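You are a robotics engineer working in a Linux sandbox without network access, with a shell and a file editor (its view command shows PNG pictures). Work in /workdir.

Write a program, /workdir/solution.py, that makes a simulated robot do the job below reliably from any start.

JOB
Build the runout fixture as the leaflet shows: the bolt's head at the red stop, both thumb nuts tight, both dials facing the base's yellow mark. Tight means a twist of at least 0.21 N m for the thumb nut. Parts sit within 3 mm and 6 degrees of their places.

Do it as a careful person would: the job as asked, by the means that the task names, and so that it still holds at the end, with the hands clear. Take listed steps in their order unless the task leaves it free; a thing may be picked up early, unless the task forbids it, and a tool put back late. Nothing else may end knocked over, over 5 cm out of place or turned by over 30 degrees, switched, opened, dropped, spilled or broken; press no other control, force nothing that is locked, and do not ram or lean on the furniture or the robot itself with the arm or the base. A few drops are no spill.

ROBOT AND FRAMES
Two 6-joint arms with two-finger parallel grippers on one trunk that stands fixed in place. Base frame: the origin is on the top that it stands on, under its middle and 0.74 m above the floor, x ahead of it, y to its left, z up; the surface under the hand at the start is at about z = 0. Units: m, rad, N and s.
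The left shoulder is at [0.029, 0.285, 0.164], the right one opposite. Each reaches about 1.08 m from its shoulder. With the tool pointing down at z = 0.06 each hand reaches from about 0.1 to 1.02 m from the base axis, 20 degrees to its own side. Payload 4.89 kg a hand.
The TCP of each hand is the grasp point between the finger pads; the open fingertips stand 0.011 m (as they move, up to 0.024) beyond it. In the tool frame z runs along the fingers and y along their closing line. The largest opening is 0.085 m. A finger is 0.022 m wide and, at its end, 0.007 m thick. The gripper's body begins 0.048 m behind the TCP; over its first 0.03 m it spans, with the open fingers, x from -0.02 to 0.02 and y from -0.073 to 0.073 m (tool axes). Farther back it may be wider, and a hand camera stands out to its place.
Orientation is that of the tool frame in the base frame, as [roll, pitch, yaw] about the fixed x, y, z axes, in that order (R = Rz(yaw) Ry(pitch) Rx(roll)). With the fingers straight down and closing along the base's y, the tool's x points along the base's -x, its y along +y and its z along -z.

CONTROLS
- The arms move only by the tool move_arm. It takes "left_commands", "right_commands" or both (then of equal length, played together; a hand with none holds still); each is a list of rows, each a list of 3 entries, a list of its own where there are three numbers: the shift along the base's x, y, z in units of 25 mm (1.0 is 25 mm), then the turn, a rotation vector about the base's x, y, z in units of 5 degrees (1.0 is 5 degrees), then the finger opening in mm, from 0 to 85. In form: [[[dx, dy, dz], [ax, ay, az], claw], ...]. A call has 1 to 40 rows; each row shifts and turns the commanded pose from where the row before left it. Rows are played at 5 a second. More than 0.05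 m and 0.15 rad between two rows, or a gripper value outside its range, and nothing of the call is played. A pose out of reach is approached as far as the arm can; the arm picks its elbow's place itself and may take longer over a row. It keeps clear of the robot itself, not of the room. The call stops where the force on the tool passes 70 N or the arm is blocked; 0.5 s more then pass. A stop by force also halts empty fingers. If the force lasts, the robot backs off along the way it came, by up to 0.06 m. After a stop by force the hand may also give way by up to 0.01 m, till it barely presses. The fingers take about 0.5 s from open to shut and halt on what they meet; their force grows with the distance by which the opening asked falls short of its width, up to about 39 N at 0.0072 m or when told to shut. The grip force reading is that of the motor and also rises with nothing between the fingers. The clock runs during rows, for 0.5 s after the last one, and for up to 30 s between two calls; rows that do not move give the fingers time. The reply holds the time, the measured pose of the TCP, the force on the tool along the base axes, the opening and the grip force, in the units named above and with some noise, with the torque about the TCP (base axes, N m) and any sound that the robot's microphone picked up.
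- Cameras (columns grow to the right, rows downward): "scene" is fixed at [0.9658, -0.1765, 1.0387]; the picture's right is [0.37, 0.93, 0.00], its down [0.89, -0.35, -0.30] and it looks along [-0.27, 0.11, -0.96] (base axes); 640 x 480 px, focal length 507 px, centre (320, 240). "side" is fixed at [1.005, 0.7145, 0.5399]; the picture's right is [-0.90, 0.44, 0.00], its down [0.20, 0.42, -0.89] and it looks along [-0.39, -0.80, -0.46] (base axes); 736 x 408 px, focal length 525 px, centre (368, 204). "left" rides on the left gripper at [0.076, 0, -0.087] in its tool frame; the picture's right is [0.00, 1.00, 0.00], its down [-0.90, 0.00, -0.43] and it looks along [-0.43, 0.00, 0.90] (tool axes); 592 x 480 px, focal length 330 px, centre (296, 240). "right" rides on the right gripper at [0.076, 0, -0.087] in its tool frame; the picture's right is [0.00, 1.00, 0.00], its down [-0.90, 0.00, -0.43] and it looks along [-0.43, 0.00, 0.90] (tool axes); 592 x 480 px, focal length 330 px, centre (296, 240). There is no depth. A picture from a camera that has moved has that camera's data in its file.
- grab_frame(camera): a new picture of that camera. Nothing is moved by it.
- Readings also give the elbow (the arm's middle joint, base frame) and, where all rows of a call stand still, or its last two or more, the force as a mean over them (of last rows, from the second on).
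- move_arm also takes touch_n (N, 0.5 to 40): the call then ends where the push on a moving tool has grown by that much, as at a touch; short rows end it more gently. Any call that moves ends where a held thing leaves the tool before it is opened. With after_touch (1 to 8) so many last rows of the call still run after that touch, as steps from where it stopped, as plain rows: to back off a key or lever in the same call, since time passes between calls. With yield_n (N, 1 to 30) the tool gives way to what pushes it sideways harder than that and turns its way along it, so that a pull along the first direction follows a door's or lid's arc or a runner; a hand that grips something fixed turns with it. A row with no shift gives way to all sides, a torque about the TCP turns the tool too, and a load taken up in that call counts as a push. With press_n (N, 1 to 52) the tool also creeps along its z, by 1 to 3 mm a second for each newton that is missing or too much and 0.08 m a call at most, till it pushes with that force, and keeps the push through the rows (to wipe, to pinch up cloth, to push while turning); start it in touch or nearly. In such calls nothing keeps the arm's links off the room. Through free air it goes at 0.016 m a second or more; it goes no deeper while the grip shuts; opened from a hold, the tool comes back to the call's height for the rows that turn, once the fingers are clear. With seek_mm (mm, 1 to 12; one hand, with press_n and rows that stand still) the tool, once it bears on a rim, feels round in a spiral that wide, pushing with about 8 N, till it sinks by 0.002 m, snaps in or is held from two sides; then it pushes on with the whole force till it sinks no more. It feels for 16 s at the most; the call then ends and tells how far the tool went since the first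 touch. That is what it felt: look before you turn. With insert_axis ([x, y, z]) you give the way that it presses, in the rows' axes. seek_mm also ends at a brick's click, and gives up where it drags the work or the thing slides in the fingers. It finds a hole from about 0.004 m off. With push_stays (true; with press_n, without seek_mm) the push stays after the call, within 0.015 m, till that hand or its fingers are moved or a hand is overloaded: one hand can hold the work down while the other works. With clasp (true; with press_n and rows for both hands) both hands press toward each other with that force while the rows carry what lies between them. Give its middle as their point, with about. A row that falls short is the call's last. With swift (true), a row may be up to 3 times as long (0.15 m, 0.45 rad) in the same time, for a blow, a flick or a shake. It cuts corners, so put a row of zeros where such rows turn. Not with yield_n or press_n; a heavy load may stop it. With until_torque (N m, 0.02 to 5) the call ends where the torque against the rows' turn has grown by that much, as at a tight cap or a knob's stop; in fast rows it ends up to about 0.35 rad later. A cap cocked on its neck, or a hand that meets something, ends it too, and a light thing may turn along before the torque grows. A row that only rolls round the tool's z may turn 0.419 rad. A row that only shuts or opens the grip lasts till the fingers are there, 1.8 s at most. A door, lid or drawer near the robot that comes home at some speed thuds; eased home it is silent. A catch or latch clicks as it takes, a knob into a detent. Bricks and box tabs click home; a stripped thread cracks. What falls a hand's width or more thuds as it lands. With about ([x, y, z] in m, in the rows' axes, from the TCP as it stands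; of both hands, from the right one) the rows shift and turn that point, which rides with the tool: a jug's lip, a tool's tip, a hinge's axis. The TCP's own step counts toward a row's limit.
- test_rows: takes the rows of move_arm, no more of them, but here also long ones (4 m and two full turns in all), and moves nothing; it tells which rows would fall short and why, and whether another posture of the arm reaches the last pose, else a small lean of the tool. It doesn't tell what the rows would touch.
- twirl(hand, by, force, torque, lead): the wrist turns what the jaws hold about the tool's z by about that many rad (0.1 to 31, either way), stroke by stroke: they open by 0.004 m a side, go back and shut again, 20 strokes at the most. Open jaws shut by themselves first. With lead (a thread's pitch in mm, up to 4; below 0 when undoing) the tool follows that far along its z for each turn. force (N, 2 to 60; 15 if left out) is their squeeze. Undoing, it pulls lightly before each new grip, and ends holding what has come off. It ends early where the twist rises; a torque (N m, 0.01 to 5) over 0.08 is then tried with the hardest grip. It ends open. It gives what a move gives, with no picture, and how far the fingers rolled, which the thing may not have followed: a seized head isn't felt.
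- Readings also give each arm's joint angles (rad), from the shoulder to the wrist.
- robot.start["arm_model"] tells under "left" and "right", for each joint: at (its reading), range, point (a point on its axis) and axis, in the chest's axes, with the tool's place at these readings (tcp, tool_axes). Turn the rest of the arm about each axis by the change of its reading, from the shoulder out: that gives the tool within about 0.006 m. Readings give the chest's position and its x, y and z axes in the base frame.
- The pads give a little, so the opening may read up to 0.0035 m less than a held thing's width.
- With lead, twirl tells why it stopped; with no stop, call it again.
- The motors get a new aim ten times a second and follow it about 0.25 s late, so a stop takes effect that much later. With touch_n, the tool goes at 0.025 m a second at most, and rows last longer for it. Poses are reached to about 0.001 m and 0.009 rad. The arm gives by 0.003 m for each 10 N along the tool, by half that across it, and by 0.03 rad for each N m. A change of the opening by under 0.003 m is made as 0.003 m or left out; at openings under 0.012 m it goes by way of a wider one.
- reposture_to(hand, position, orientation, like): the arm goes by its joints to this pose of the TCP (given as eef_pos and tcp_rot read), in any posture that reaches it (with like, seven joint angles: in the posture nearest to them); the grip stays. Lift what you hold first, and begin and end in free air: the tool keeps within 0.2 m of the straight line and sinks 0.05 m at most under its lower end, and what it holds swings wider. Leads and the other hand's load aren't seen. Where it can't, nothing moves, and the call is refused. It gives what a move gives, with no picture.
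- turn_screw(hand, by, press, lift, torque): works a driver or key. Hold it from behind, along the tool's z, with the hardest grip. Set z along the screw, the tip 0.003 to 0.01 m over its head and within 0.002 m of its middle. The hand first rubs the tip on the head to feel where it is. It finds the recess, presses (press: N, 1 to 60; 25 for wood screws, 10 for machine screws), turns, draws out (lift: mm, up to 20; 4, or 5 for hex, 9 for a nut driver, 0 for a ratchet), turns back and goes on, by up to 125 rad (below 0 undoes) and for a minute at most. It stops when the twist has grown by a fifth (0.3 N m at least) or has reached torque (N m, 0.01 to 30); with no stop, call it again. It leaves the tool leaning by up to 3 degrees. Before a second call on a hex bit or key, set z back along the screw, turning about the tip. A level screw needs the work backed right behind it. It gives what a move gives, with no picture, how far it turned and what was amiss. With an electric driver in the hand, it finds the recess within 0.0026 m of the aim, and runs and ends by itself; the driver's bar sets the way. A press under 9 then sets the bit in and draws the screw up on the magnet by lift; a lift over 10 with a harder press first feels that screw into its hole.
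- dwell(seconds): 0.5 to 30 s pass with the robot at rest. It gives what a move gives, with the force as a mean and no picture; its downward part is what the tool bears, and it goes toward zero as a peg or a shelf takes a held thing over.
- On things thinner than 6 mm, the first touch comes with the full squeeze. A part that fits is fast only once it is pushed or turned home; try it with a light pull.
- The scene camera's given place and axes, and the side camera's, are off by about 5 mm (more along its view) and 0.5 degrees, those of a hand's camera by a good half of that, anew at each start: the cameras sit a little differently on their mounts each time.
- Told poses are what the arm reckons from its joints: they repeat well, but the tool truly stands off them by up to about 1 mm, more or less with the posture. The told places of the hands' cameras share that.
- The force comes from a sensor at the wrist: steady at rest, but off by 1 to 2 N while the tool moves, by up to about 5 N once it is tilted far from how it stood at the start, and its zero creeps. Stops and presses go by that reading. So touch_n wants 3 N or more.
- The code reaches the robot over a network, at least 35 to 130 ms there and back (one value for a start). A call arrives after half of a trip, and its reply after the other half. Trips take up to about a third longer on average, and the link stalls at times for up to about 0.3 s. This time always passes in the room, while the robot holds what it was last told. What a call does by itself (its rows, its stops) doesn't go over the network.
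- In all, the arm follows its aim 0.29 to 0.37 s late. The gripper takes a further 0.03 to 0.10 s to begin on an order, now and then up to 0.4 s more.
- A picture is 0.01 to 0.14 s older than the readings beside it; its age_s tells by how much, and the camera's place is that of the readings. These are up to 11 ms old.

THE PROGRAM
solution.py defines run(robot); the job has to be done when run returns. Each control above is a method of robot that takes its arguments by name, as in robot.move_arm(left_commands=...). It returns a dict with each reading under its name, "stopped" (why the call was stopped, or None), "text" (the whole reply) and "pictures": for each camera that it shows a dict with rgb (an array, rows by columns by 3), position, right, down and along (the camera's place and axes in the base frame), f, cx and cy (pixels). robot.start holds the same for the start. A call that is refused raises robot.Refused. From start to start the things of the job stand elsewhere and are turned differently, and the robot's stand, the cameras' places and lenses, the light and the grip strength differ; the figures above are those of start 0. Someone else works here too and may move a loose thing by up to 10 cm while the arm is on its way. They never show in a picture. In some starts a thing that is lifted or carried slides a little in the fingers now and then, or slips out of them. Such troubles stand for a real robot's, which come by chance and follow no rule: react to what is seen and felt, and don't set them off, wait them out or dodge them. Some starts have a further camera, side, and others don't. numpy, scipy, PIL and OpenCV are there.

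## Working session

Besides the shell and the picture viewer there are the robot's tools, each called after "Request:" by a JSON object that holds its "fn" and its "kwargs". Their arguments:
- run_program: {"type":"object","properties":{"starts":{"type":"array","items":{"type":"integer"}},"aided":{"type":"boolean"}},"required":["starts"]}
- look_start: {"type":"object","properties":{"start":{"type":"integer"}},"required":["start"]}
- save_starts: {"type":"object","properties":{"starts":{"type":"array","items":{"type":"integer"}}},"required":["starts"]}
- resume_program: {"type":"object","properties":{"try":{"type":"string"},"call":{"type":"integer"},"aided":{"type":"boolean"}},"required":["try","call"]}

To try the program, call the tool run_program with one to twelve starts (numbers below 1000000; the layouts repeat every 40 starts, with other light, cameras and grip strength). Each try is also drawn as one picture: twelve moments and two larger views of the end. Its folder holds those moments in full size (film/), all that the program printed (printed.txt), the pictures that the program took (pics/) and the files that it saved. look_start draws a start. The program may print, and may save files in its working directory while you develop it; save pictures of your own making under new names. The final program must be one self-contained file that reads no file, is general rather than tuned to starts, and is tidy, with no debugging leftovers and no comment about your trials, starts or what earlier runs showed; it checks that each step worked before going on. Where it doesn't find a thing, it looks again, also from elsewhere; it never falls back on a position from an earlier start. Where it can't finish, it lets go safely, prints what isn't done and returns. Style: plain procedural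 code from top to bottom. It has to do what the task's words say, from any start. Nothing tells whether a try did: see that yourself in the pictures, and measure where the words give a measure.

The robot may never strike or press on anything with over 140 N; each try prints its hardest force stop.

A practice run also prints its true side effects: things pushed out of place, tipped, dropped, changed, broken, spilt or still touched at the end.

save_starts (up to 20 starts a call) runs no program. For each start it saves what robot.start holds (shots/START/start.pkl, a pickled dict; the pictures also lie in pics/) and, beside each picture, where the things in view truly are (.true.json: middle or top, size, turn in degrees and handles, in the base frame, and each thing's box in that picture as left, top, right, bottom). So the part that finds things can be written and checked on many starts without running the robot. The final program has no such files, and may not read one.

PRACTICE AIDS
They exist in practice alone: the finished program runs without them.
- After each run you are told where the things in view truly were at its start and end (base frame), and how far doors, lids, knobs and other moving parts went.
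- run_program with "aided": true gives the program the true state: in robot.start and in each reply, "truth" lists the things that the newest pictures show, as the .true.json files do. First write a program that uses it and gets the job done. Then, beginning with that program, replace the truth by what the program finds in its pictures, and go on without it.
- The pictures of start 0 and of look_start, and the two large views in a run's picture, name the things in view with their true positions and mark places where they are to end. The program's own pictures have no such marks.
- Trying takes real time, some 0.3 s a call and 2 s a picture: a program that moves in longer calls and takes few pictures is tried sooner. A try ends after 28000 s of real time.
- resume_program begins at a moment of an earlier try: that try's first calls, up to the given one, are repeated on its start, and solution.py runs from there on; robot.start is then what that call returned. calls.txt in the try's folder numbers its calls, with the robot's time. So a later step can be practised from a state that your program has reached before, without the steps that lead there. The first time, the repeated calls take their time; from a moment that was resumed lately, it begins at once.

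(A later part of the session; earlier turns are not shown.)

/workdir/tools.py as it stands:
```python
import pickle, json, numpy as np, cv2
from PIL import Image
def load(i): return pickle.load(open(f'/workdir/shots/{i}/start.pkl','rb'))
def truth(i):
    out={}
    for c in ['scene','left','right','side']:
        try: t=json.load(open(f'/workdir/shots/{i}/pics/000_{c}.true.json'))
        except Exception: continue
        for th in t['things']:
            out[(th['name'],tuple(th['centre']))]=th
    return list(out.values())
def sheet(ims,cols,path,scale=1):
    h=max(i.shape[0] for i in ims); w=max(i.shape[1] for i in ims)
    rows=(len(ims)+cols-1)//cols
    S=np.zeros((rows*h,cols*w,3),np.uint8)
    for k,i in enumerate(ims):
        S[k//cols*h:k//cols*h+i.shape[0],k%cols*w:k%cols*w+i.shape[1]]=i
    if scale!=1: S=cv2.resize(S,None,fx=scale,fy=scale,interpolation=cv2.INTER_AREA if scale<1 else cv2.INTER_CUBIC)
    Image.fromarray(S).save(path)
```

```bash
cd /workdir; ls runs/004_start0 runs/004_start0/pics | head -30; head -30 runs/004_start0/printed.txt; head -5 runs/004_start0/calls.txt; python3 -c "
import pkgutil; print([m.name for m in pkgutil.iter_modules() if 'site-packages' in str(m.module_finder) or 'dist-packages' in str(m.module_finder)])
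from tools import *
P=pickle.load(open('runs/004_start0/pics.pkl','rb'))
print(len(P))
sheet([p[1]['rgb'] for p in P[2:11]],3,'tmp/a.png')
sheet([p[1]['rgb'] for p in P[11:19]]+[P[21][1]['rgb']],3,'tmp/b.png')
sheet([p[1]['rgb'] for p in P[22:26]]+[P[19][1]['rgb'],P[26][1]['rgb']],3,'tmp/c.png')
"
```

```text
runs/004_start0:
calls.txt
film
film.png
pics
pics.pkl
printed.txt
solution.py

runs/004_start0/pics:
000_left.json
000_left.png
000_right.json
000_right.png
000_scene.json
000_scene.png
000_side.json
000_side.png
005_right.json
005_right.png
006_side.json
006_side.png
008_right.json
008_right.png
010_right.json
010_right.png
013_right.json
013_right.png
015_right.json
015_right.png
['Refused', 'start']
left [0.53 0.3  0.33] 4 err [ 0.0002  0.0007 -0.0001] None [] 1.1 1.6
time: 1.6
left_eef_pos: [0.5302, 0.3007, 0.3299]
left_tcp_rot: [-3.138, 0.002, -3.142]
left_wrist_force: [0.7, -0.2, -0.4]
left_ft_torque: [0.03, 0.08, -0.01]
left_gripper_width: 0.0851
left_grasp_force: 0.1
left_joint angles: [-0.033, -0.061, 0.0, 1.674, 1.614, 1.567, -0.033]
left_elbow: [0.0337, 0.4118, 0.5882]
right_eef_pos: [0.5047, -0.2454, 0.3096]
right_tcp_rot: [-3.142, 0.0, -3.142]
right_wrist_force: [0.3, 0.0, 0.1]
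right_ft_torque: [0.0, 0.04, 0.0]
right_gripper_width: 0.0851
right_grasp_force: 0.1
right_joint angles: [0.089, -0.075, 0.0, 1.738, 1.663, 1.571, 0.089]
right_elbow: [0.0279, -0.4159, 0.588]
left joints allow a turn about the tool's z of: [2.967, -2.967]
chest position: [-0.0003, -0.0002, 0.164]
chest axes: [[1.0, 0.0001, 0.0], [-0.0001, 1.0, 0.0], [0.0, 0.0, 1.0]]
right [ 0.52 -0.15  0.3 ] 12 err [ 0.      0.0006 -0.0001] None [] 2.13 4.8
right [ 0.5  -0.05  0.25] 12 err [-0.0005  0.0004 -0.0002] None [] 2.02 8.0
snap 0.64 None 0.045
taken
snap 0.46 None 0.114
right [ 0.37 -0.15  0.26] 5 err [-0.0001 -0.0003 -0.0006] None [] 1.18 10.1
snap 0.54 None 0.022
right [ 0.42 -0.15  0.19] 3 err [-0.0001 -0.0002  0.    ] None [] 0.91 11.7
1 1.6 s move_arm
2 4.8 s move_arm
3 8.0 s move_arm
4 8.2 s grab_frame
5 8.3 s grab_frame
['OpenGL', 'PIL', 'absl', 'etils', 'fsspec', 'glfw', 'importlib_resources', 'mujoco', 'numpy', 'scipy', 'typing_extensions', 'zipp']
28
```

View /workdir/tmp/a.png

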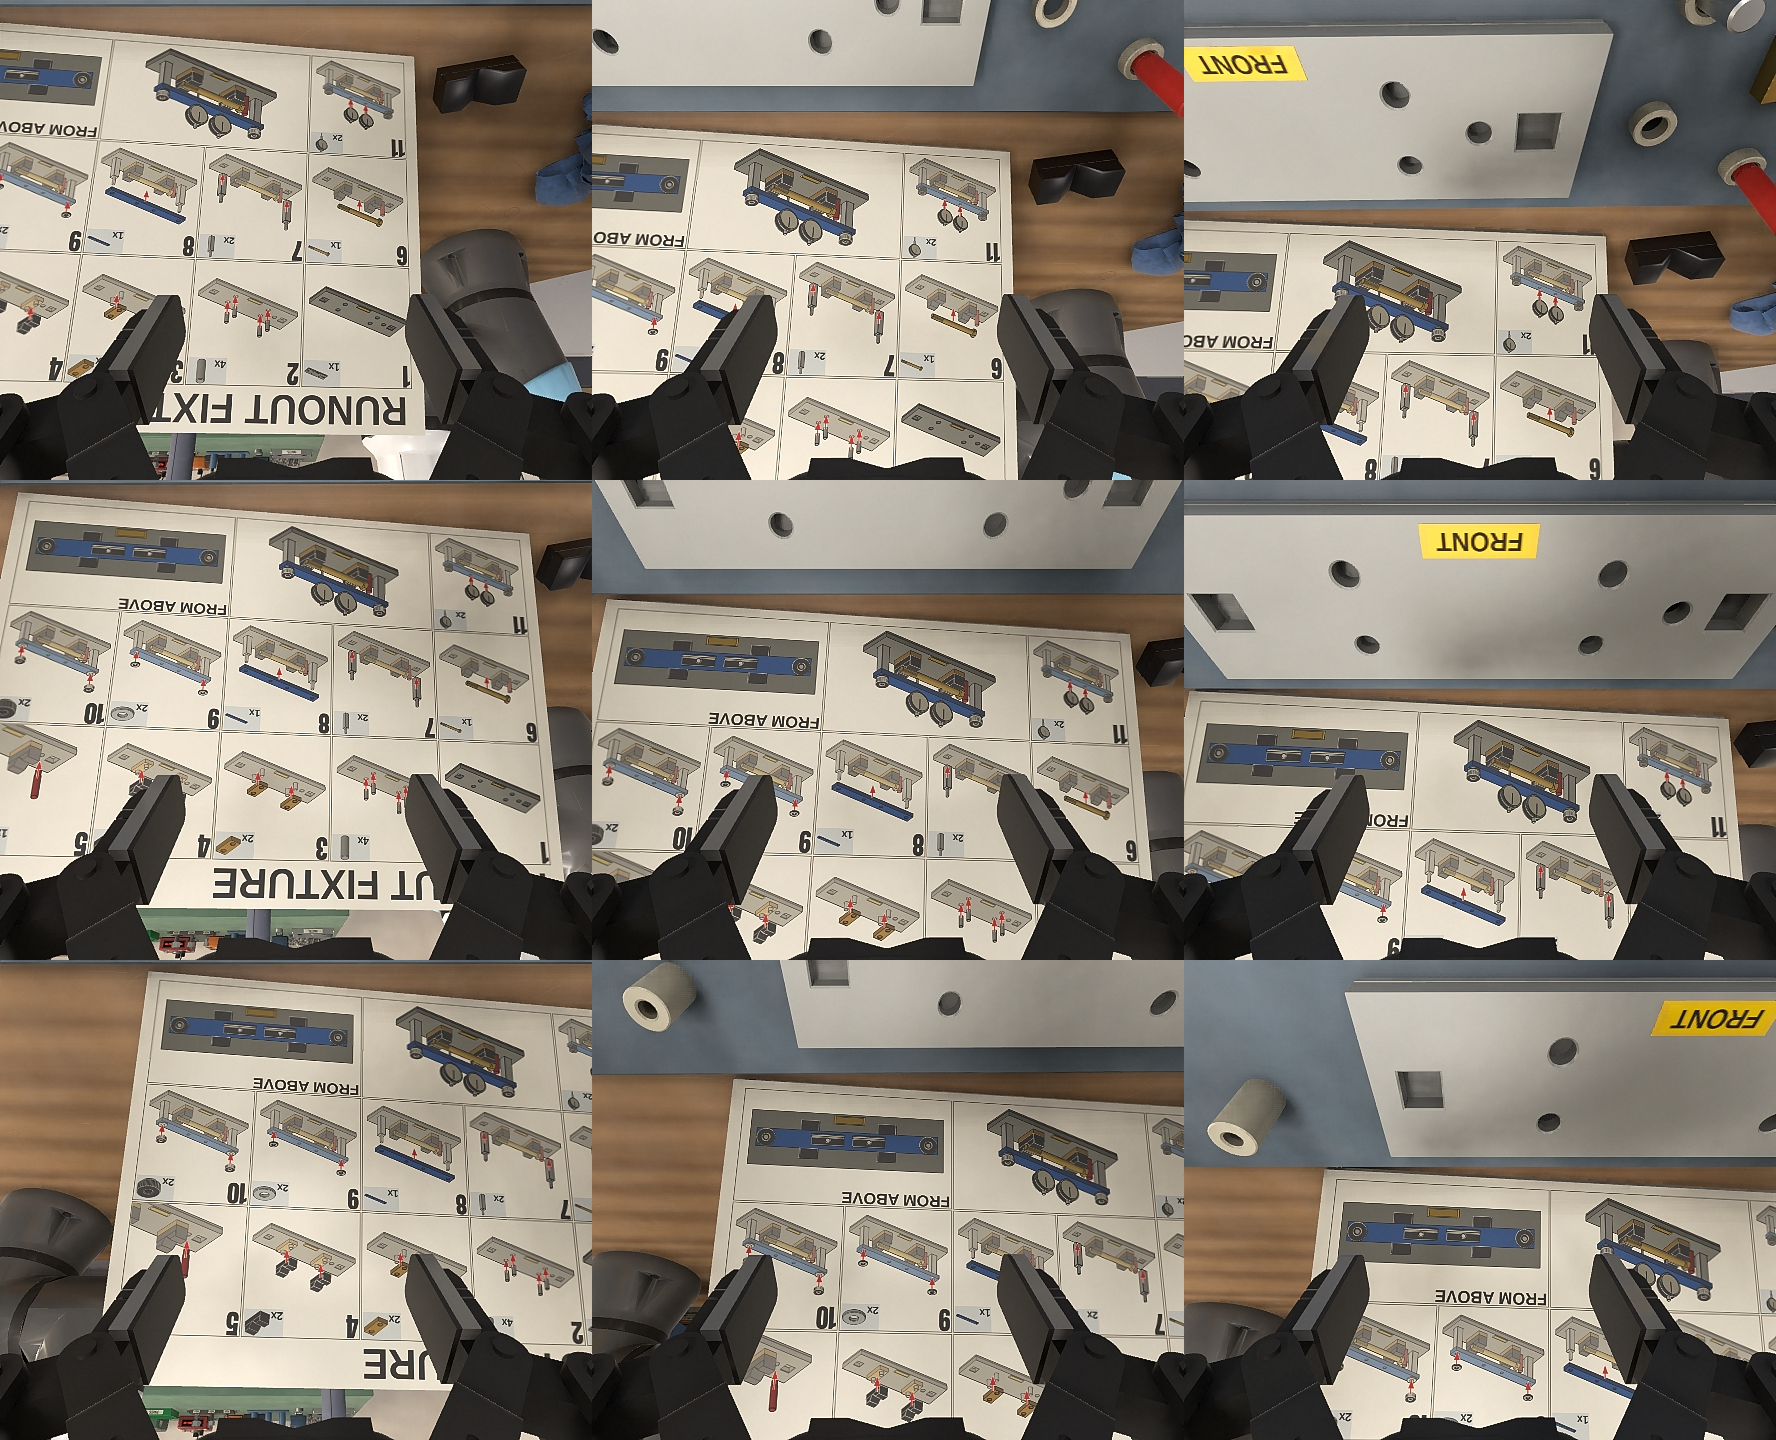

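```bash
cd /workdir; python3 -c "
from tools import *
P=pickle.load(open('runs/004_start0/pics.pkl','rb'))
a=P[5][1]['rgb'][::-1,::-1][40:480,20:592]
b=P[7][1]['rgb'][::-1,::-1][60:270,0:592]
c=P[4][1]['rgb'][::-1,::-1][0:250,150:592]
S=np.zeros((900,592,3),np.uint8); S[:440,:572]=a; S[440:650]=b; S[650:,:442]=c
sheet([S],1,'tmp/a.png',2.2)
"
```

```text
(no output)
```

View /workdir/tmp/a.png

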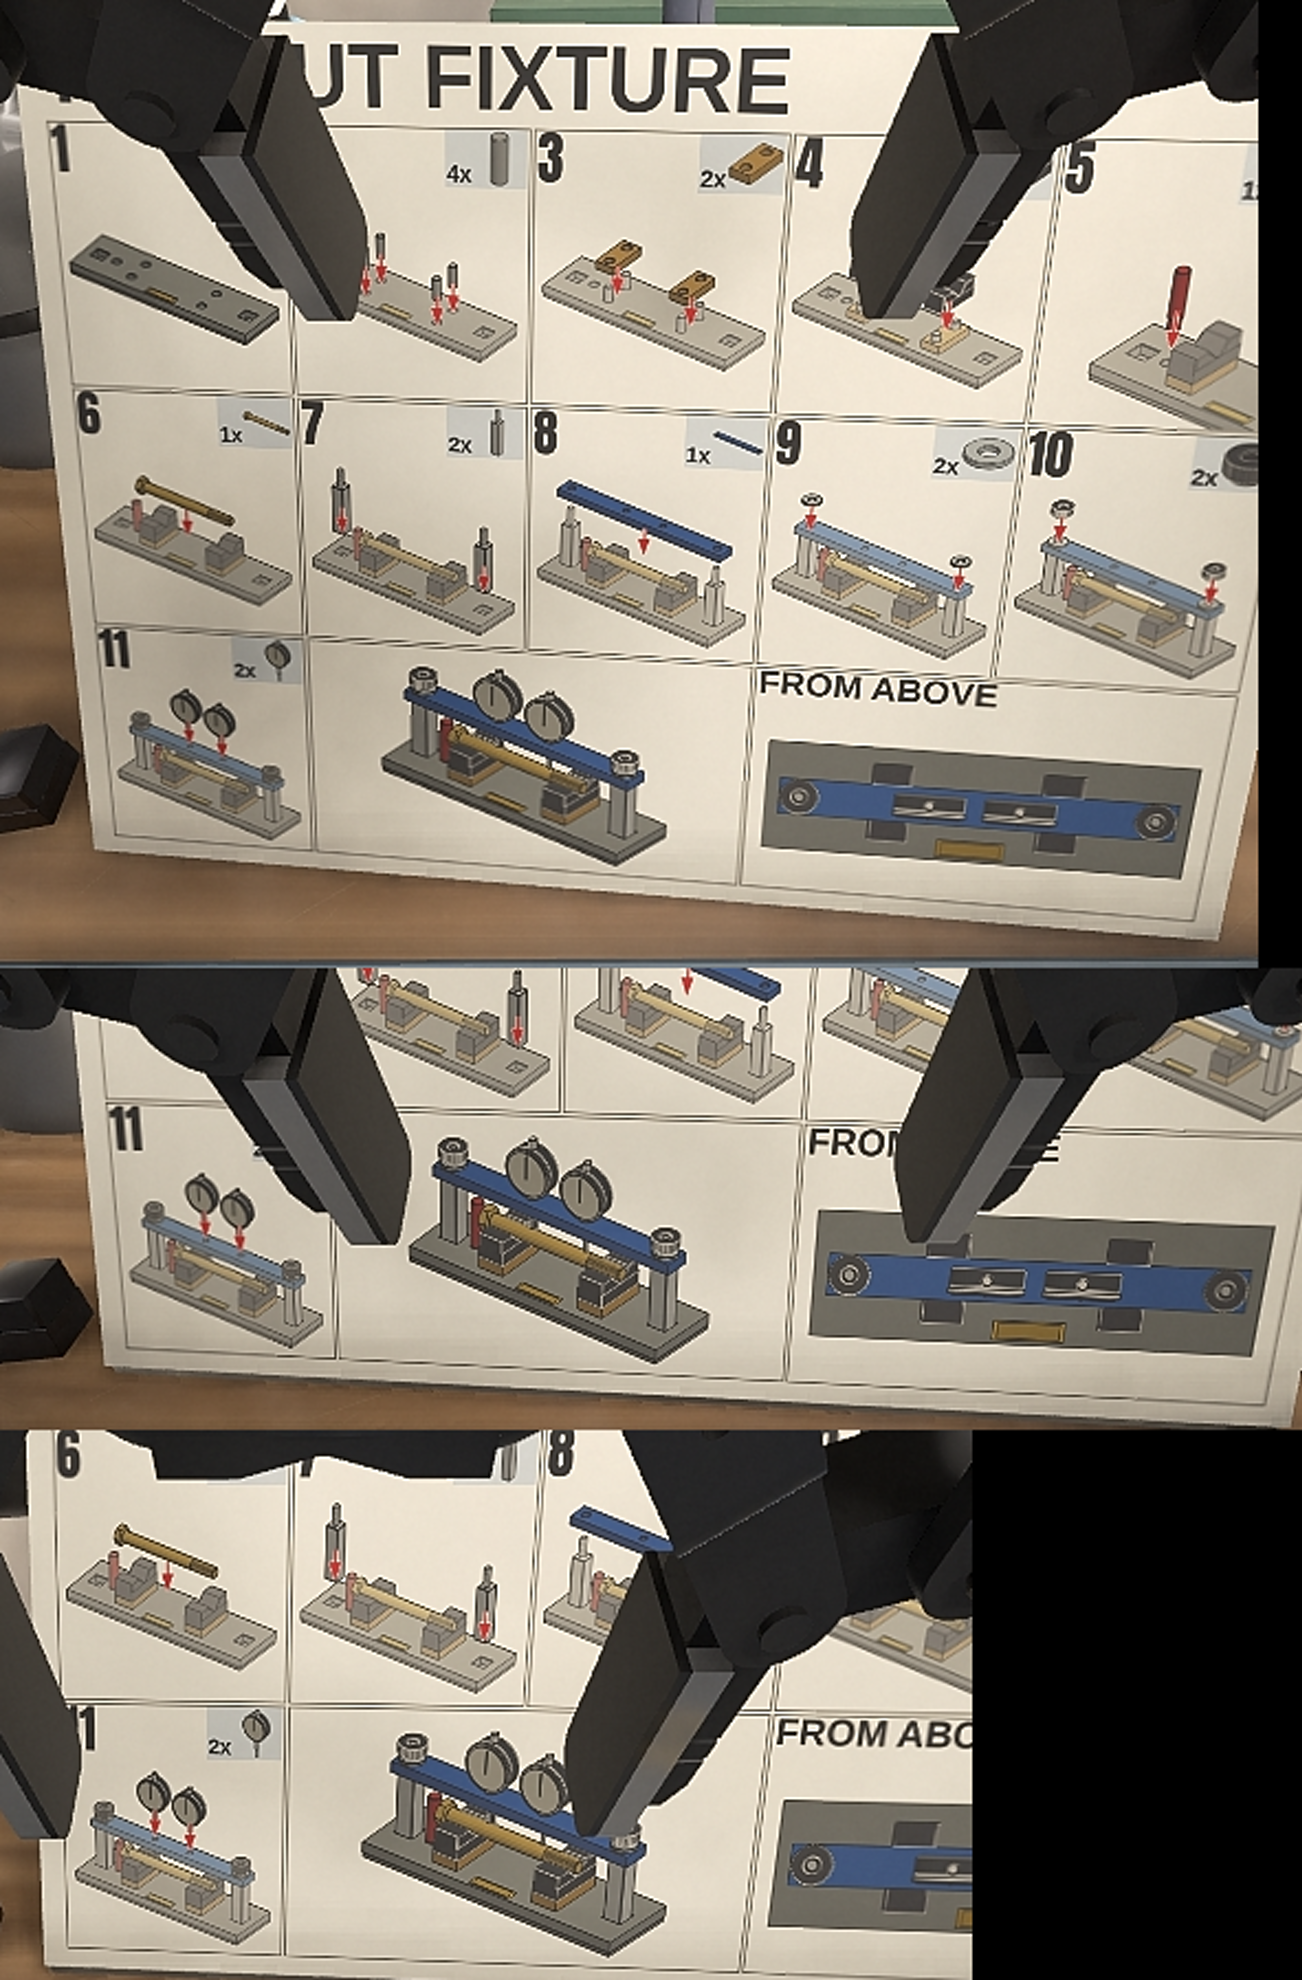

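View /workdir/tmp/b.png

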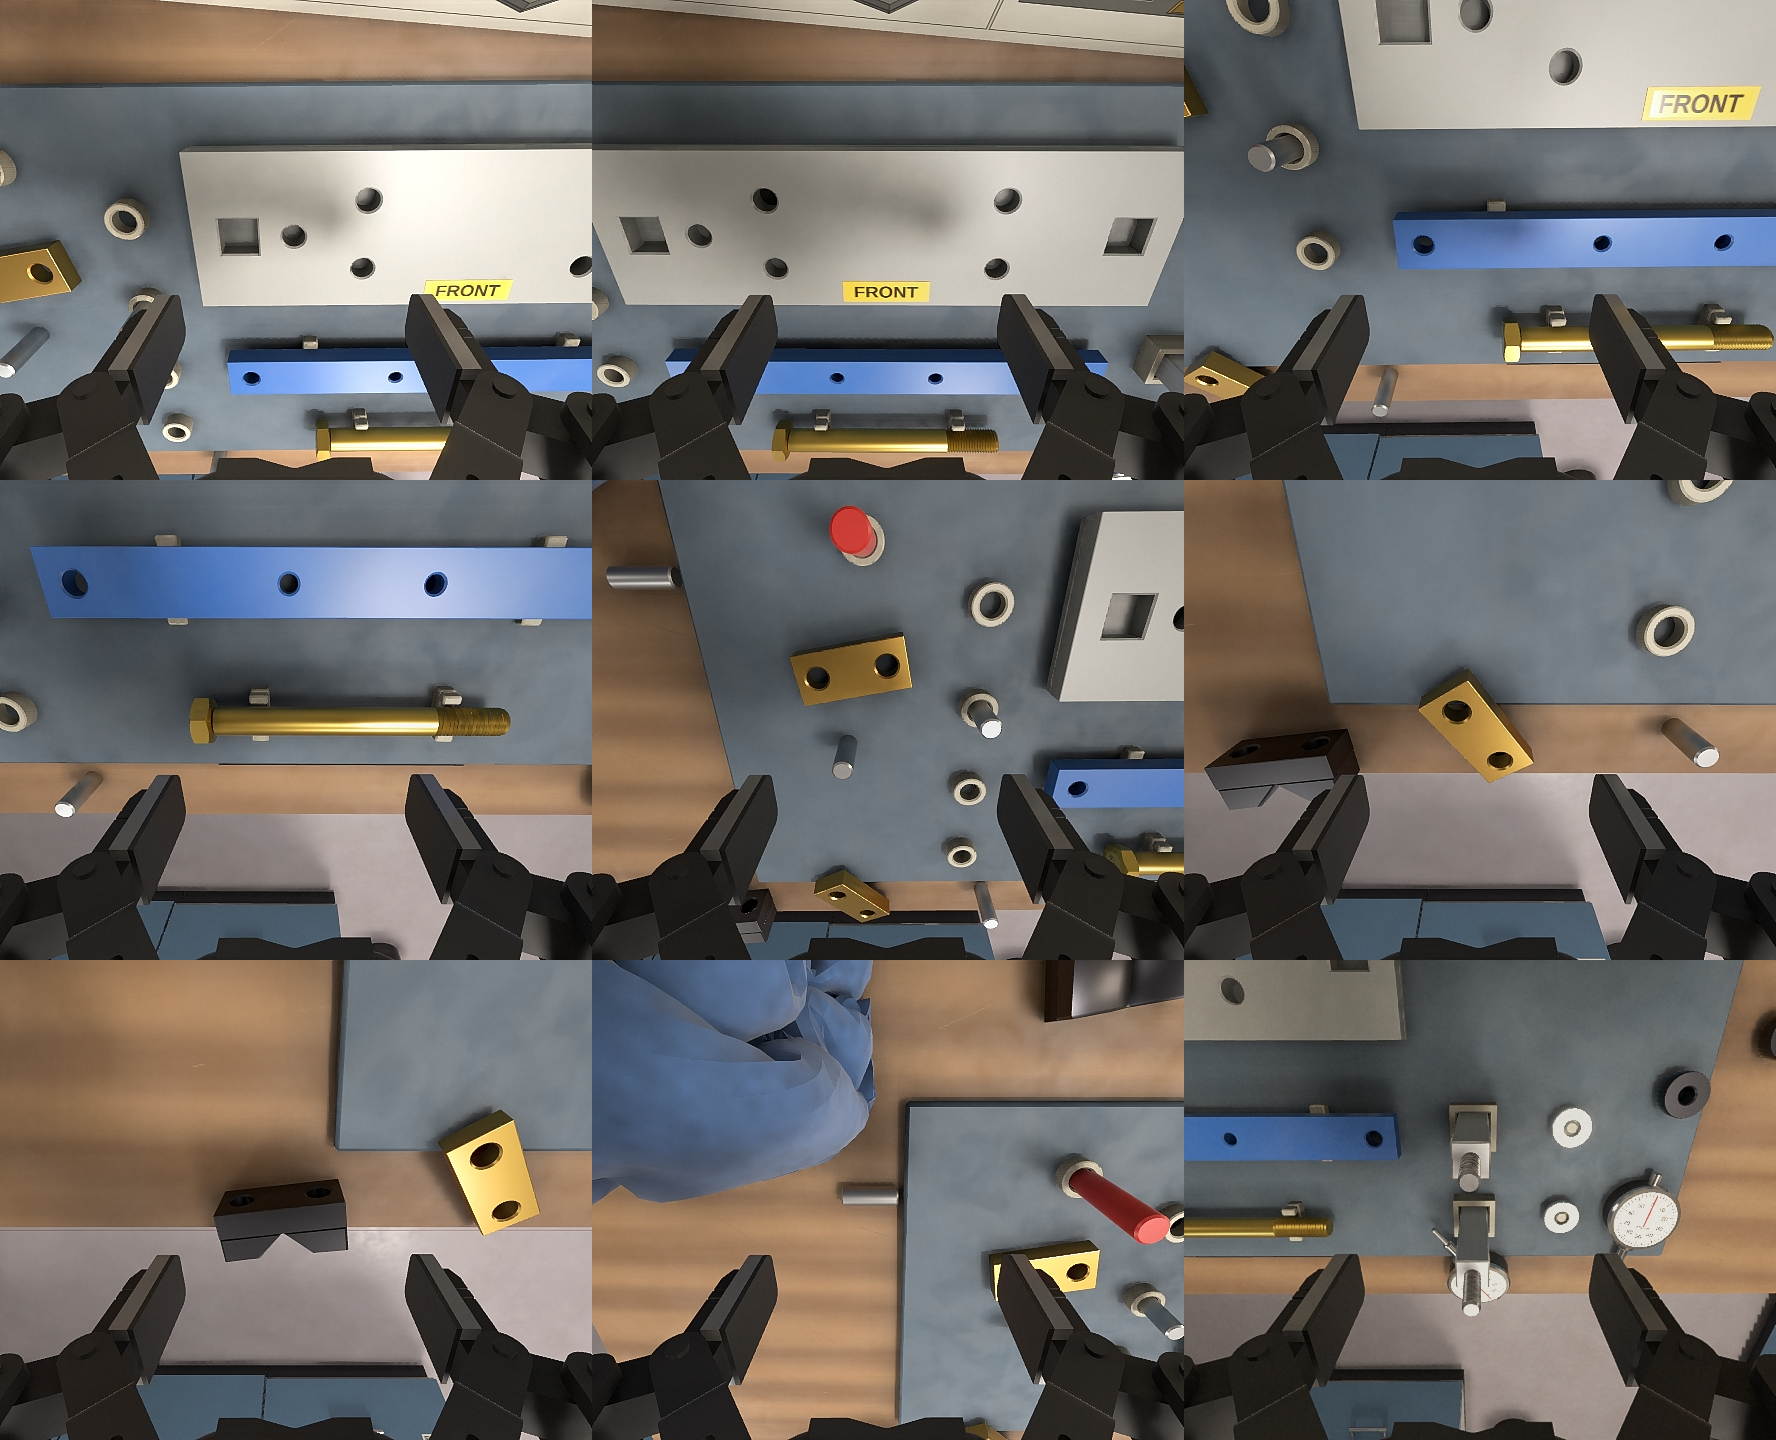

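View /workdir/tmp/c.png

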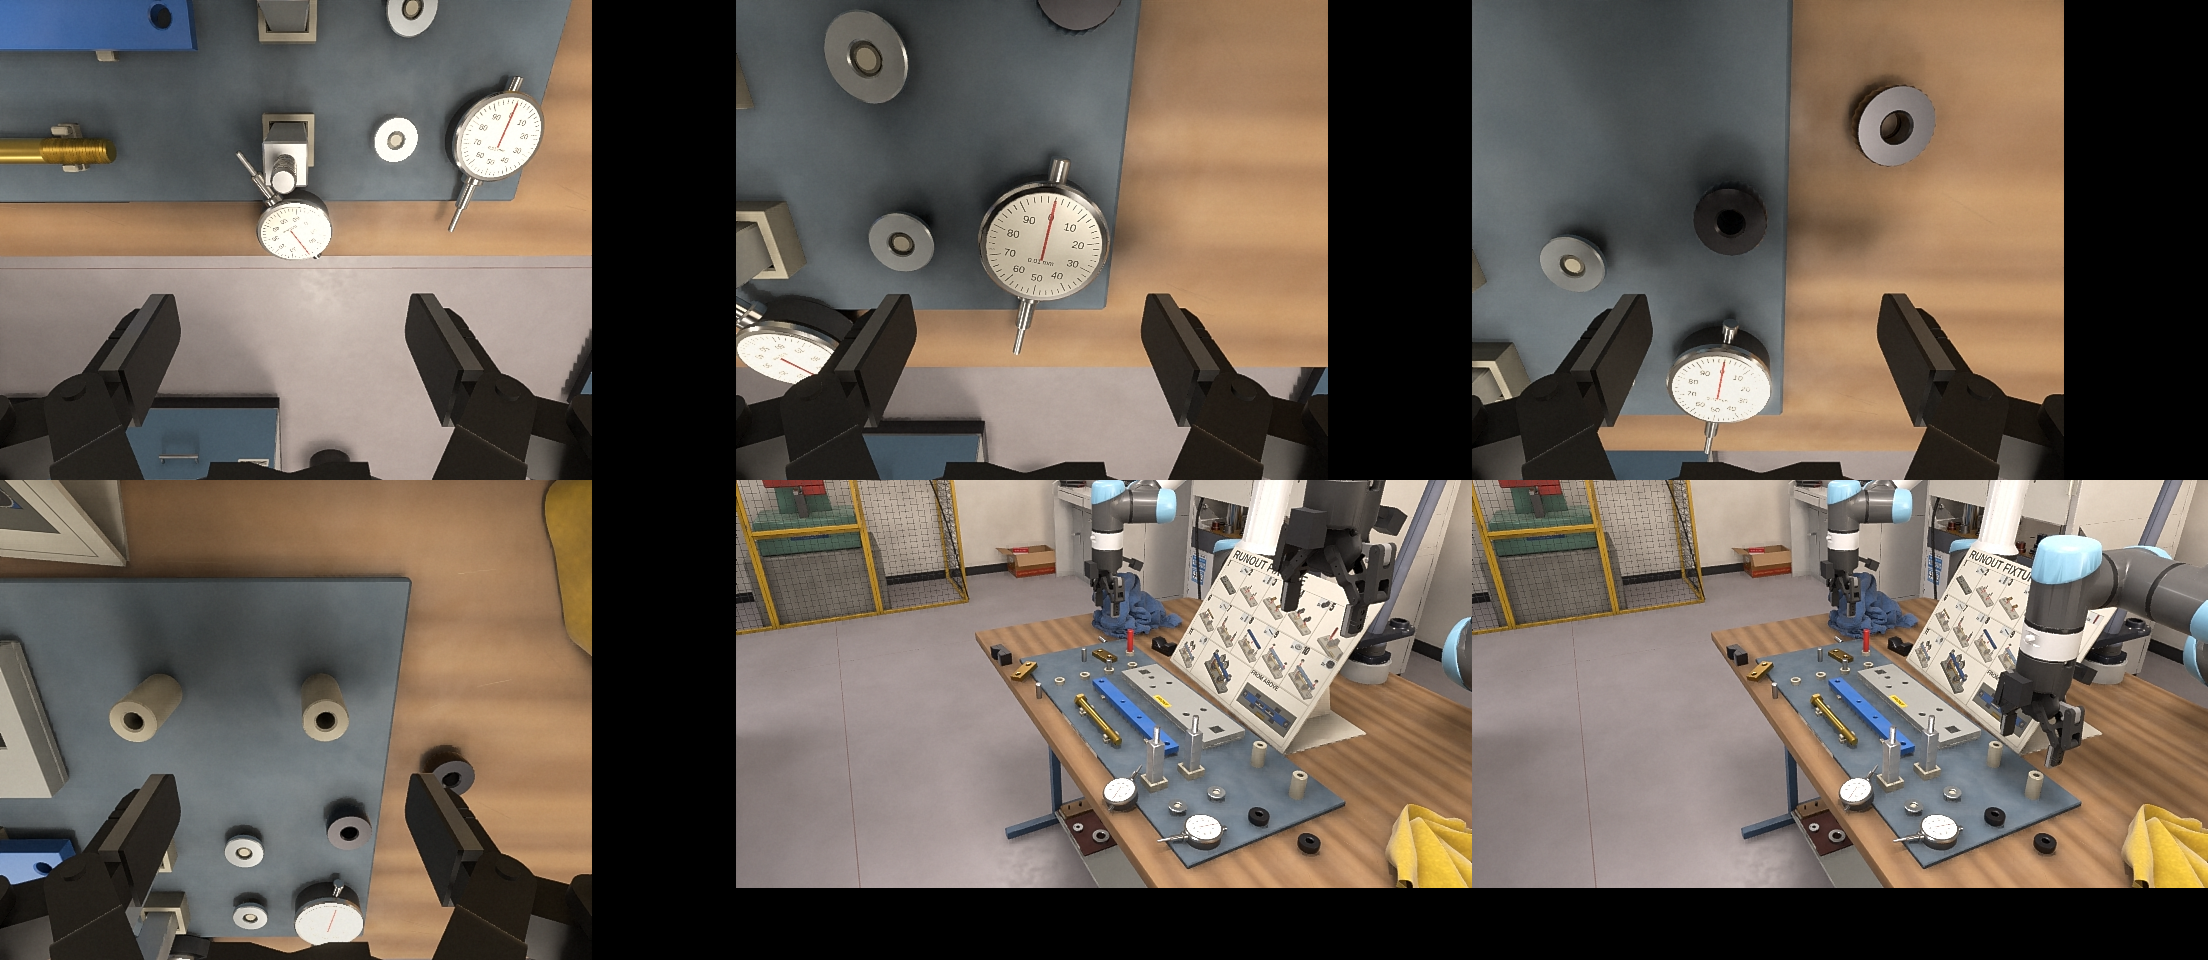

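```bash
cd /workdir
cat > solution.py <<'E'
import numpy as np, pickle, time
from scipy.spatial.transform import Rotation as Rot
S={}
def pose(h): 
    r=S['r']; return np.array(r[h+'_eef_pos']), Rot.from_euler('xyz',r[h+'_tcp_rot']).as_matrix()
DOWN=np.diag([-1.,1,-1])
def ori(yaw=0,pitch=0,roll=0):
    return Rot.from_euler('ZYX',[yaw,pitch,roll],degrees=True).as_matrix()@DOWN
def go(robot,h,p,R,claw=85,settle=2):
    p0,R0=pose(h); d=np.array(p)-p0; w=Rot.from_matrix(R@R0.T).as_rotvec()
    n=int(max(np.linalg.norm(d)/0.045,np.linalg.norm(w)/0.14))+1
    rows=[[list(d/n/0.025),list(np.degrees(w)/n/5),claw]]*n+[[[0,0,0],[0,0,0],claw]]*settle
    S['r']=robot.move_arm(**{h+'_commands':rows})
    print(h,np.round(p,4),n,'err',np.round((pose(h)[0]-p)*1000,1),np.round(Rot.from_matrix(pose(h)[1]@R.T).as_rotvec()*1000),S['r']['stopped'],S['r'][h+'_gripper_width'],S['r'][h+'_wrist_force'])
def snap(robot,h,tag):
    r=robot.grab_frame(camera=h)
    S.setdefault('pics',[]).append(dict(cam=h,tag=tag,pic=r['pictures'][h],r={k:v for k,v in S['r'].items() if k not in('pictures','truth')}))
def look(robot,h,at,dist,yaw,pitch,tag):
    R=ori(yaw,pitch); ray=R@np.array([-0.26,0,0.966]); cam=np.array(at)-dist*ray
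    go(robot,h,cam-R@np.array([0.076,0,-0.087]),R); snap(robot,h,tag)
def run(robot):
    S['r']=robot.start
    go(robot,'left',[0.53,0.45,0.33],ori())
    p=np.array([0.5,-0.1,0.14])
    go(robot,'right',p,ori())
    for k in range(3): 
        S['r']=robot.dwell(seconds=0.5); print('dwell',np.round((pose('right')[0]-p)*1000,1))
    for k in range(2): go(robot,'right',p,ori())
    for d in (0.2,0.2,0.2,0.5,0.5,-0.5,-0.5,-0.2,-0.2,-0.2,1,-1):
        a=pose('right')[0]
        S['r']=robot.move_arm(right_commands=[[[d/25,d/25,d/25],[0,0,0],85],[[0,0,0],[0,0,0],85]]); print('step',d,np.round((pose('right')[0]-a)*1000,1),np.round((pose('right')[0]-p)*1000,1))
    B=np.array([0.49,-0.05,0.026])
    for h,s in(('right',-1),('left',1)):
        for yaw,pitch,dist,dy in ((0,0,.25,0),(0,0,.19,.07),(0,25,.22,0),(45,10,.24,0),(90,0,.24,0),(90,-20,.26,0),(45,0,.3,0),(-45,10,.24,0),(-90,0,.24,0),(-90,25,.26,0),(-130,0,.24,0),(0,0,.19,-.07)):
            look(robot,h,B+[0,dy,0],dist,yaw,pitch,'base')
        if h=='right':
            go(robot,h,[0.48,-0.05,0.06],ori())
            for w in (70,55,40,30,20,12,0):
                go(robot,h,[0.48,-0.05,0.06],ori(),w); snap(robot,h,'own%d'%w)
            go(robot,h,[0.48,-0.05,0.12],ori())
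            for at,tag in(([0.726,-0.436,0.015],'veeside'),([0.342,-0.312,0.014],'vee'),([0.505,-0.32,0.016],'riser'),([0.53,-0.245,0.027],'dowel'),([0.65,-0.05,0.026],'bolt'),([0.58,-0.05,0.024],'bridge')):
                for yaw,pitch in((-60,-10),(0,10),(70,-10)):
                    look(robot,h,at,0.22,yaw,pitch,tag)
            go(robot,'right',[0.53,-0.45,0.33],ori())
    for at,tag in(([0.61,0.16,0.06],'column'),([0.66,0.28,0.02],'dial'),([0.56,0.32,0.01],'nut'),([0.45,0.23,0.03],'post')):
        for yaw,pitch in((-70,-10),(0,10),(70,-10)):
            look(robot,'left',at,0.23,yaw,pitch,tag)
    go(robot,'left',[0.6,0.15,0.25],ori())
    go(robot,'right',[0.6,-0.2,0.33],ori(90,0))
    go(robot,'right',[0.6,-0.08,0.28],ori(90,-64)); 
    for yaw,w in((0,85),(0,30),(45,30),(90,85),(90,55),(90,30),(90,12),(135,12)):
        go(robot,'left',[0.6,0.15,0.25],ori(yaw),w); snap(robot,'right','grip'); 
    snap(robot,'side','grip')
    pickle.dump(S['pics'],open('pics.pkl','wb'))
E
```

```text
(no output)
```

Request:
{"fn": "run_program", "kwargs": {"starts": [0], "aided": true}}

```text
start 0: the program ran to its end; ended at 245 s after 164 calls; force stops 0; side effects: none; picture: runs/005_start0/film.png
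truly, at the start (base frame, m): dowel pin middle [0.707, -0.22, 0.017], turned 122.0 degrees; dowel pin middle [0.456, -0.431, 0.006], turned 180.0 degrees; dowel pin middle [0.53, -0.245, 0.027], turned 90.0 degrees; dowel pin middle [0.556, -0.326, 0.027], turned -42.0 degrees; riser block middle [0.703, -0.33, 0.013], turned 123.0 degrees; vee block middle [0.726, -0.436, 0.015], turned -174.0 degrees; riser block middle [0.505, -0.32, 0.016], turned 10.0 degrees; vee block middle [0.342, -0.312, 0.014], turned -170.0 degrees; end stop middle [0.44, -0.312, 0.042], turned 90.0 degrees; long test bolt middle [0.65, -0.05, 0.026], turned 180.0 degrees; gauge bridge middle [0.58, -0.05, 0.024], turned 90.0 degrees; square column middle [0.645, 0.147, 0.065], turned 90.0 degrees; thick washer middle [0.645, 0.215, 0.02], turned 90.0 degrees; square column middle [0.575, 0.147, 0.065], turned 90.0 degrees; thick washer middle [0.575, 0.215, 0.02], turned 90.0 degrees; dial gauge middle [0.693, 0.142, 0.019], turned -59.0 degrees
truly, at the end (base frame, m): dowel pin middle [0.707, -0.22, 0.017], turned 122.0 degrees; dowel pin middle [0.456, -0.431, 0.006], turned 180.0 degrees; dowel pin middle [0.53, -0.245, 0.027], turned 90.0 degrees; dowel pin middle [0.556, -0.326, 0.027], turned -42.0 degrees; riser block middle [0.703, -0.33, 0.013], turned 123.0 degrees; vee block middle [0.726, -0.436, 0.015], turned -174.0 degrees; riser block middle [0.505, -0.32, 0.016], turned 10.0 degrees; vee block middle [0.342, -0.312, 0.014], turned -170.0 degrees; end stop middle [0.44, -0.312, 0.042], turned 90.0 degrees; long test bolt middle [0.65, -0.05, 0.026], turned 180.0 degrees; gauge bridge middle [0.58, -0.05, 0.024], turned 90.0 degrees; square column middle [0.645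, 0.147, 0.065], turned 90.0 degrees; thick washer middle [0.645, 0.215, 0.02], turned 90.0 degrees; square column middle [0.575, 0.147, 0.065], turned 90.0 degrees; thick washer middle [0.575, 0.215, 0.02], turned 90.0 degrees; dial gauge middle [0.693, 0.142, 0.019], turned -59.0 degrees
0.0851 [1.3, 0.6, -0.2]
left [ 0.49   -0.0636  0.1708] 6 err [-0.1  0.8 -0.2] [-0.  1.  1.] None 0.0851 [0.4, 0.6, -0.5]
left [ 0.49   -0.127   0.1712] 4 err [0.4 0.2 0.6] [2. 3. 4.] None 0.0851 [0.6, 0.6, -1.7]
left [ 0.4813 -0.0604  0.1708] 6 err [ 0.2  0.1 -0.1] [-1.  2.  0.] None 0.0851 [1.2, 0.0, -0.1]
left [ 0.5166 -0.12    0.1225] 17 err [ 1.  -0.2  0.4] [ 4.  5. -4.] None 0.0851 [1.2, 0.6, 0.1]
left [0.6074 0.1671 0.1959] 9 err [-0.   0.4 -0.2] [-3.  3.  5.] None 0.0851 [1.0, 0.2, 0.2]
left [0.6494 0.16   0.1903] 9 err [0.2 0.3 0.1] [ 1. -4.  1.] None 0.0851 [0.6, 0.3, 0.1]
left [0.6074 0.1529 0.1959] 10 err [0.1 0.5 0.7] [-0.  4.  0.] None 0.0851 [0.7, 0.1, -0.9]
left [0.6574 0.2871 0.1559] 18 err [ 0.6 -0.8 -0.4] [-2. -2. -5.] None 0.0851 [1.4, -0.2, 0.4]
left [0.6994 0.28   0.1503] 10 err [-0.4  0.4 -0.3] [ 4. -2.  3.] None 0.0851 [0.6, 1.0, -0.5]
left [0.6574 0.2729 0.1559] 10 err [-0.3  0.5 -0.3] [-7. -3.  3.] None 0.0851 [1.5, 0.3, -0.3]
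left [0.5574 0.3271 0.1459] 18 err [0.5 0.2 1.3] [-3. -3. -4.] None 0.0851 [1.5, -0.2, -0.2]
left [0.5994 0.32   0.1403] 10 err [ 0.4  0.7 -0.6] [-1.  1. -3.] None 0.0851 [0.4, 0.5, -0.1]
left [0.5574 0.3129 0.1459] 10 err [ 0.9 -0.5 -0.4] [-1.  2.  4.] None 0.0851 [2.0, 0.4, -1.0]
left [0.4474 0.2371 0.1659] 18 err [-1.3 -0.9 -0.1] [-3. -1.  0.] None 0.0851 [1.2, 0.7, -0.2]
left [0.4894 0.23   0.1603] 10 err [-0.4  0.6 -0.1] [-4. -2.  1.] None 0.0851 [1.1, 0.2, 0.6]
left [0.4474 0.2229 0.1659] 10 err [-0.3 -0.3  1.1] [-2.  5. -7.] None 0.0851 [1.4, 0.0, -0.9]
left [0.6  0.15 0.25] 9 err [ 0.4 -0.3 -0.8] [-2.  3.  2.] None 0.0851 [0.3, 1.0, -0.7]
right [ 0.6  -0.2   0.33] 12 err [-0.5  0.7 -0.2] [-6.  1. -3.] None 0.0851 [-0.1, -0.2, -0.2]
right [ 0.6  -0.08  0.28] 9 err [0.4 0.  0. ] [ 7. -2.  3.] None 0.0851 [1.6, 0.6, -0.1]
left [0.6  0.15 0.25] 1 err [ 0.3 -0.2  0.2] [-2.  3.  2.] None 0.0851 [0.8, 1.0, -0.6]
left [0.6  0.15 0.25] 1 err [-0.5  0.1  0.1] [ 4. -3.  2.] None 0.0304 [0.1, 0.3, -1.1]
left [0.6  0.15 0.25] 6 err [ 0.4  0.1 -0.4] [ 5.  0. -2.] None 0.0304 [0.4, 0.9, -0.3]
left [0.6  0.15 0.25] 6 err [0.1 0.  0.8] [-2. -4.  2.] None 0.0847 [0.4, 0.2, -0.5]
left [0.6  0.15 0.25] 1 err [-0.6  0.2 -0.2] [-2. -4.  2.] None 0.0549 [1.6, 0.4, -0.3]
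left [0.6  0.15 0.25] 1 err [ 0.4 -0.1  0.1] [2. 6. 2.] None 0.0301 [0.9, 0.4, -0.6]
left [0.6  0.15 0.25] 1 err [-0.5  0.3  0. ] [-2. -4. -7.] None 0.0119 [0.9, 0.5, -0.7]
left [0.6  0.15 0.25] 6 err [ 0.1 -0.2  0.2] [0. 3. 3.] None 0.0119 [0.7, 0.1, -0.5]
```

```bash
cd /workdir; head -22 runs/005_start0/printed.txt; python3 -c "
from tools import *
P=pickle.load(open('runs/005_start0/pics.pkl','rb'))
print([(i,p['tag']) for i,p in enumerate(P)])
sheet([p['pic']['rgb'] for p in P if p['tag']=='grip'][:8]+[p['pic']['rgb'] for p in P if p['tag'] in ('own55','own30','own20','own12')],4,'tmp/a.png',0.8)
"
```

```text
left [0.53 0.45 0.33] 7 err [ 0.3  0.3 -0.4] [-1. -0.  1.] None 0.0851 [0.6, -0.4, -0.3]
right [ 0.5  -0.1   0.14] 5 err [-0.2 -0.3 -0.1] [ 0. -0. -0.] None 0.0851 [0.2, 0.3, -0.4]
dwell [-0.2 -0.4  0. ]
dwell [-0.1 -0.4  0. ]
dwell [-0.2 -0.4  0. ]
right [ 0.5  -0.1   0.14] 1 err [ 0.3  0.6 -0.2] [ 0. -0. -0.] None 0.0851 [0.3, -0.2, -0.3]
right [ 0.5  -0.1   0.14] 1 err [-0.2 -0.3  0. ] [ 0. -0. -0.] None 0.0851 [-0.3, 0.3, -0.3]
step 0.2 [-0.1  0.   0. ] [-0.3 -0.3  0. ]
step 0.2 [0.3 0.9 0.6] [0.  0.6 0.6]
step 0.2 [0.  0.  0.1] [0.  0.6 0.7]
step 0.5 [1.1 0.4 0.5] [1.1 1.  1.2]
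step 0.5 [0.2 0.4 0.9] [1.3 1.4 2.1]
step -0.5 [-0.1 -0.6 -0.8] [1.2 0.8 1.3]
step -0.5 [0. 0. 0.] [1.2 0.8 1.3]
step -0.2 [-0.6 -1.  -1. ] [ 0.6 -0.2  0.3]
step -0.2 [ 0.   0.  -0.1] [ 0.6 -0.2  0.2]
step -0.2 [-1.   0.7  0.2] [-0.4  0.5  0.4]
step 1 [1.6 0.3 0.9] [1.2 0.8 1.3]
step -1 [-1.3 -0.3 -1.1] [-0.1  0.5  0.2]
right [ 0.501  -0.05    0.1805] 2 err [ 0.2 -0.6  0.1] [ 0. -0. -0.] None 0.0851 [-0.3, 0.3, -0.7]
right [0.5166 0.02   0.1225] 3 err [-0.5 -0.  -0.2] [ 0. -0. -0.] None 0.0851 [-0.3, -0.1, 0.0]
right [ 0.5601 -0.05    0.1318] 4 err [ 0.2 -0.3  0.7] [ 5. -2.  1.] None 0.0851 [-0.9, 0.5, 0.0]
[(0, 'base'), (1, 'base'), (2, 'base'), (3, 'base'), (4, 'base'), (5, 'base'), (6, 'base'), (7, 'base'), (8, 'base'), (9, 'base'), (10, 'base'), (11, 'base'), (12, 'own70'), (13, 'own55'), (14, 'own40'), (15, 'own30'), (16, 'own20'), (17, 'own12'), (18, 'own0'), (19, 'veeside'), (20, 'veeside'), (21, 'veeside'), (22, 'vee'), (23, 'vee'), (24, 'vee'), (25, 'riser'), (26, 'riser'), (27, 'riser'), (28, 'dowel'), (29, 'dowel'), (30, 'dowel'), (31, 'bolt'), (32, 'bolt'), (33, 'bolt'), (34, 'bridge'), (35, 'bridge'), (36, 'bridge'), (37, 'base'), (38, 'base'), (39, 'base'), (40, 'base'), (41, 'base'), (42, 'base'), (43, 'base'), (44, 'base'), (45, 'base'), (46, 'base'), (47, 'base'), (48, 'base'), (49, 'column'), (50, 'column'), (51, 'column'), (52, 'dial'), (53, 'dial'), (54, 'dial'), (55, 'nut'), (56, 'nut'), (57, 'nut'), (58, 'post'), (59, 'post'), (60, 'post'), (61, 'grip'), (62, 'grip'), (63, 'grip'), (64, 'grip'), (65, 'grip'), (66, 'grip'), (67, 'grip'), (68, 'grip'), (69, 'grip')]
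```

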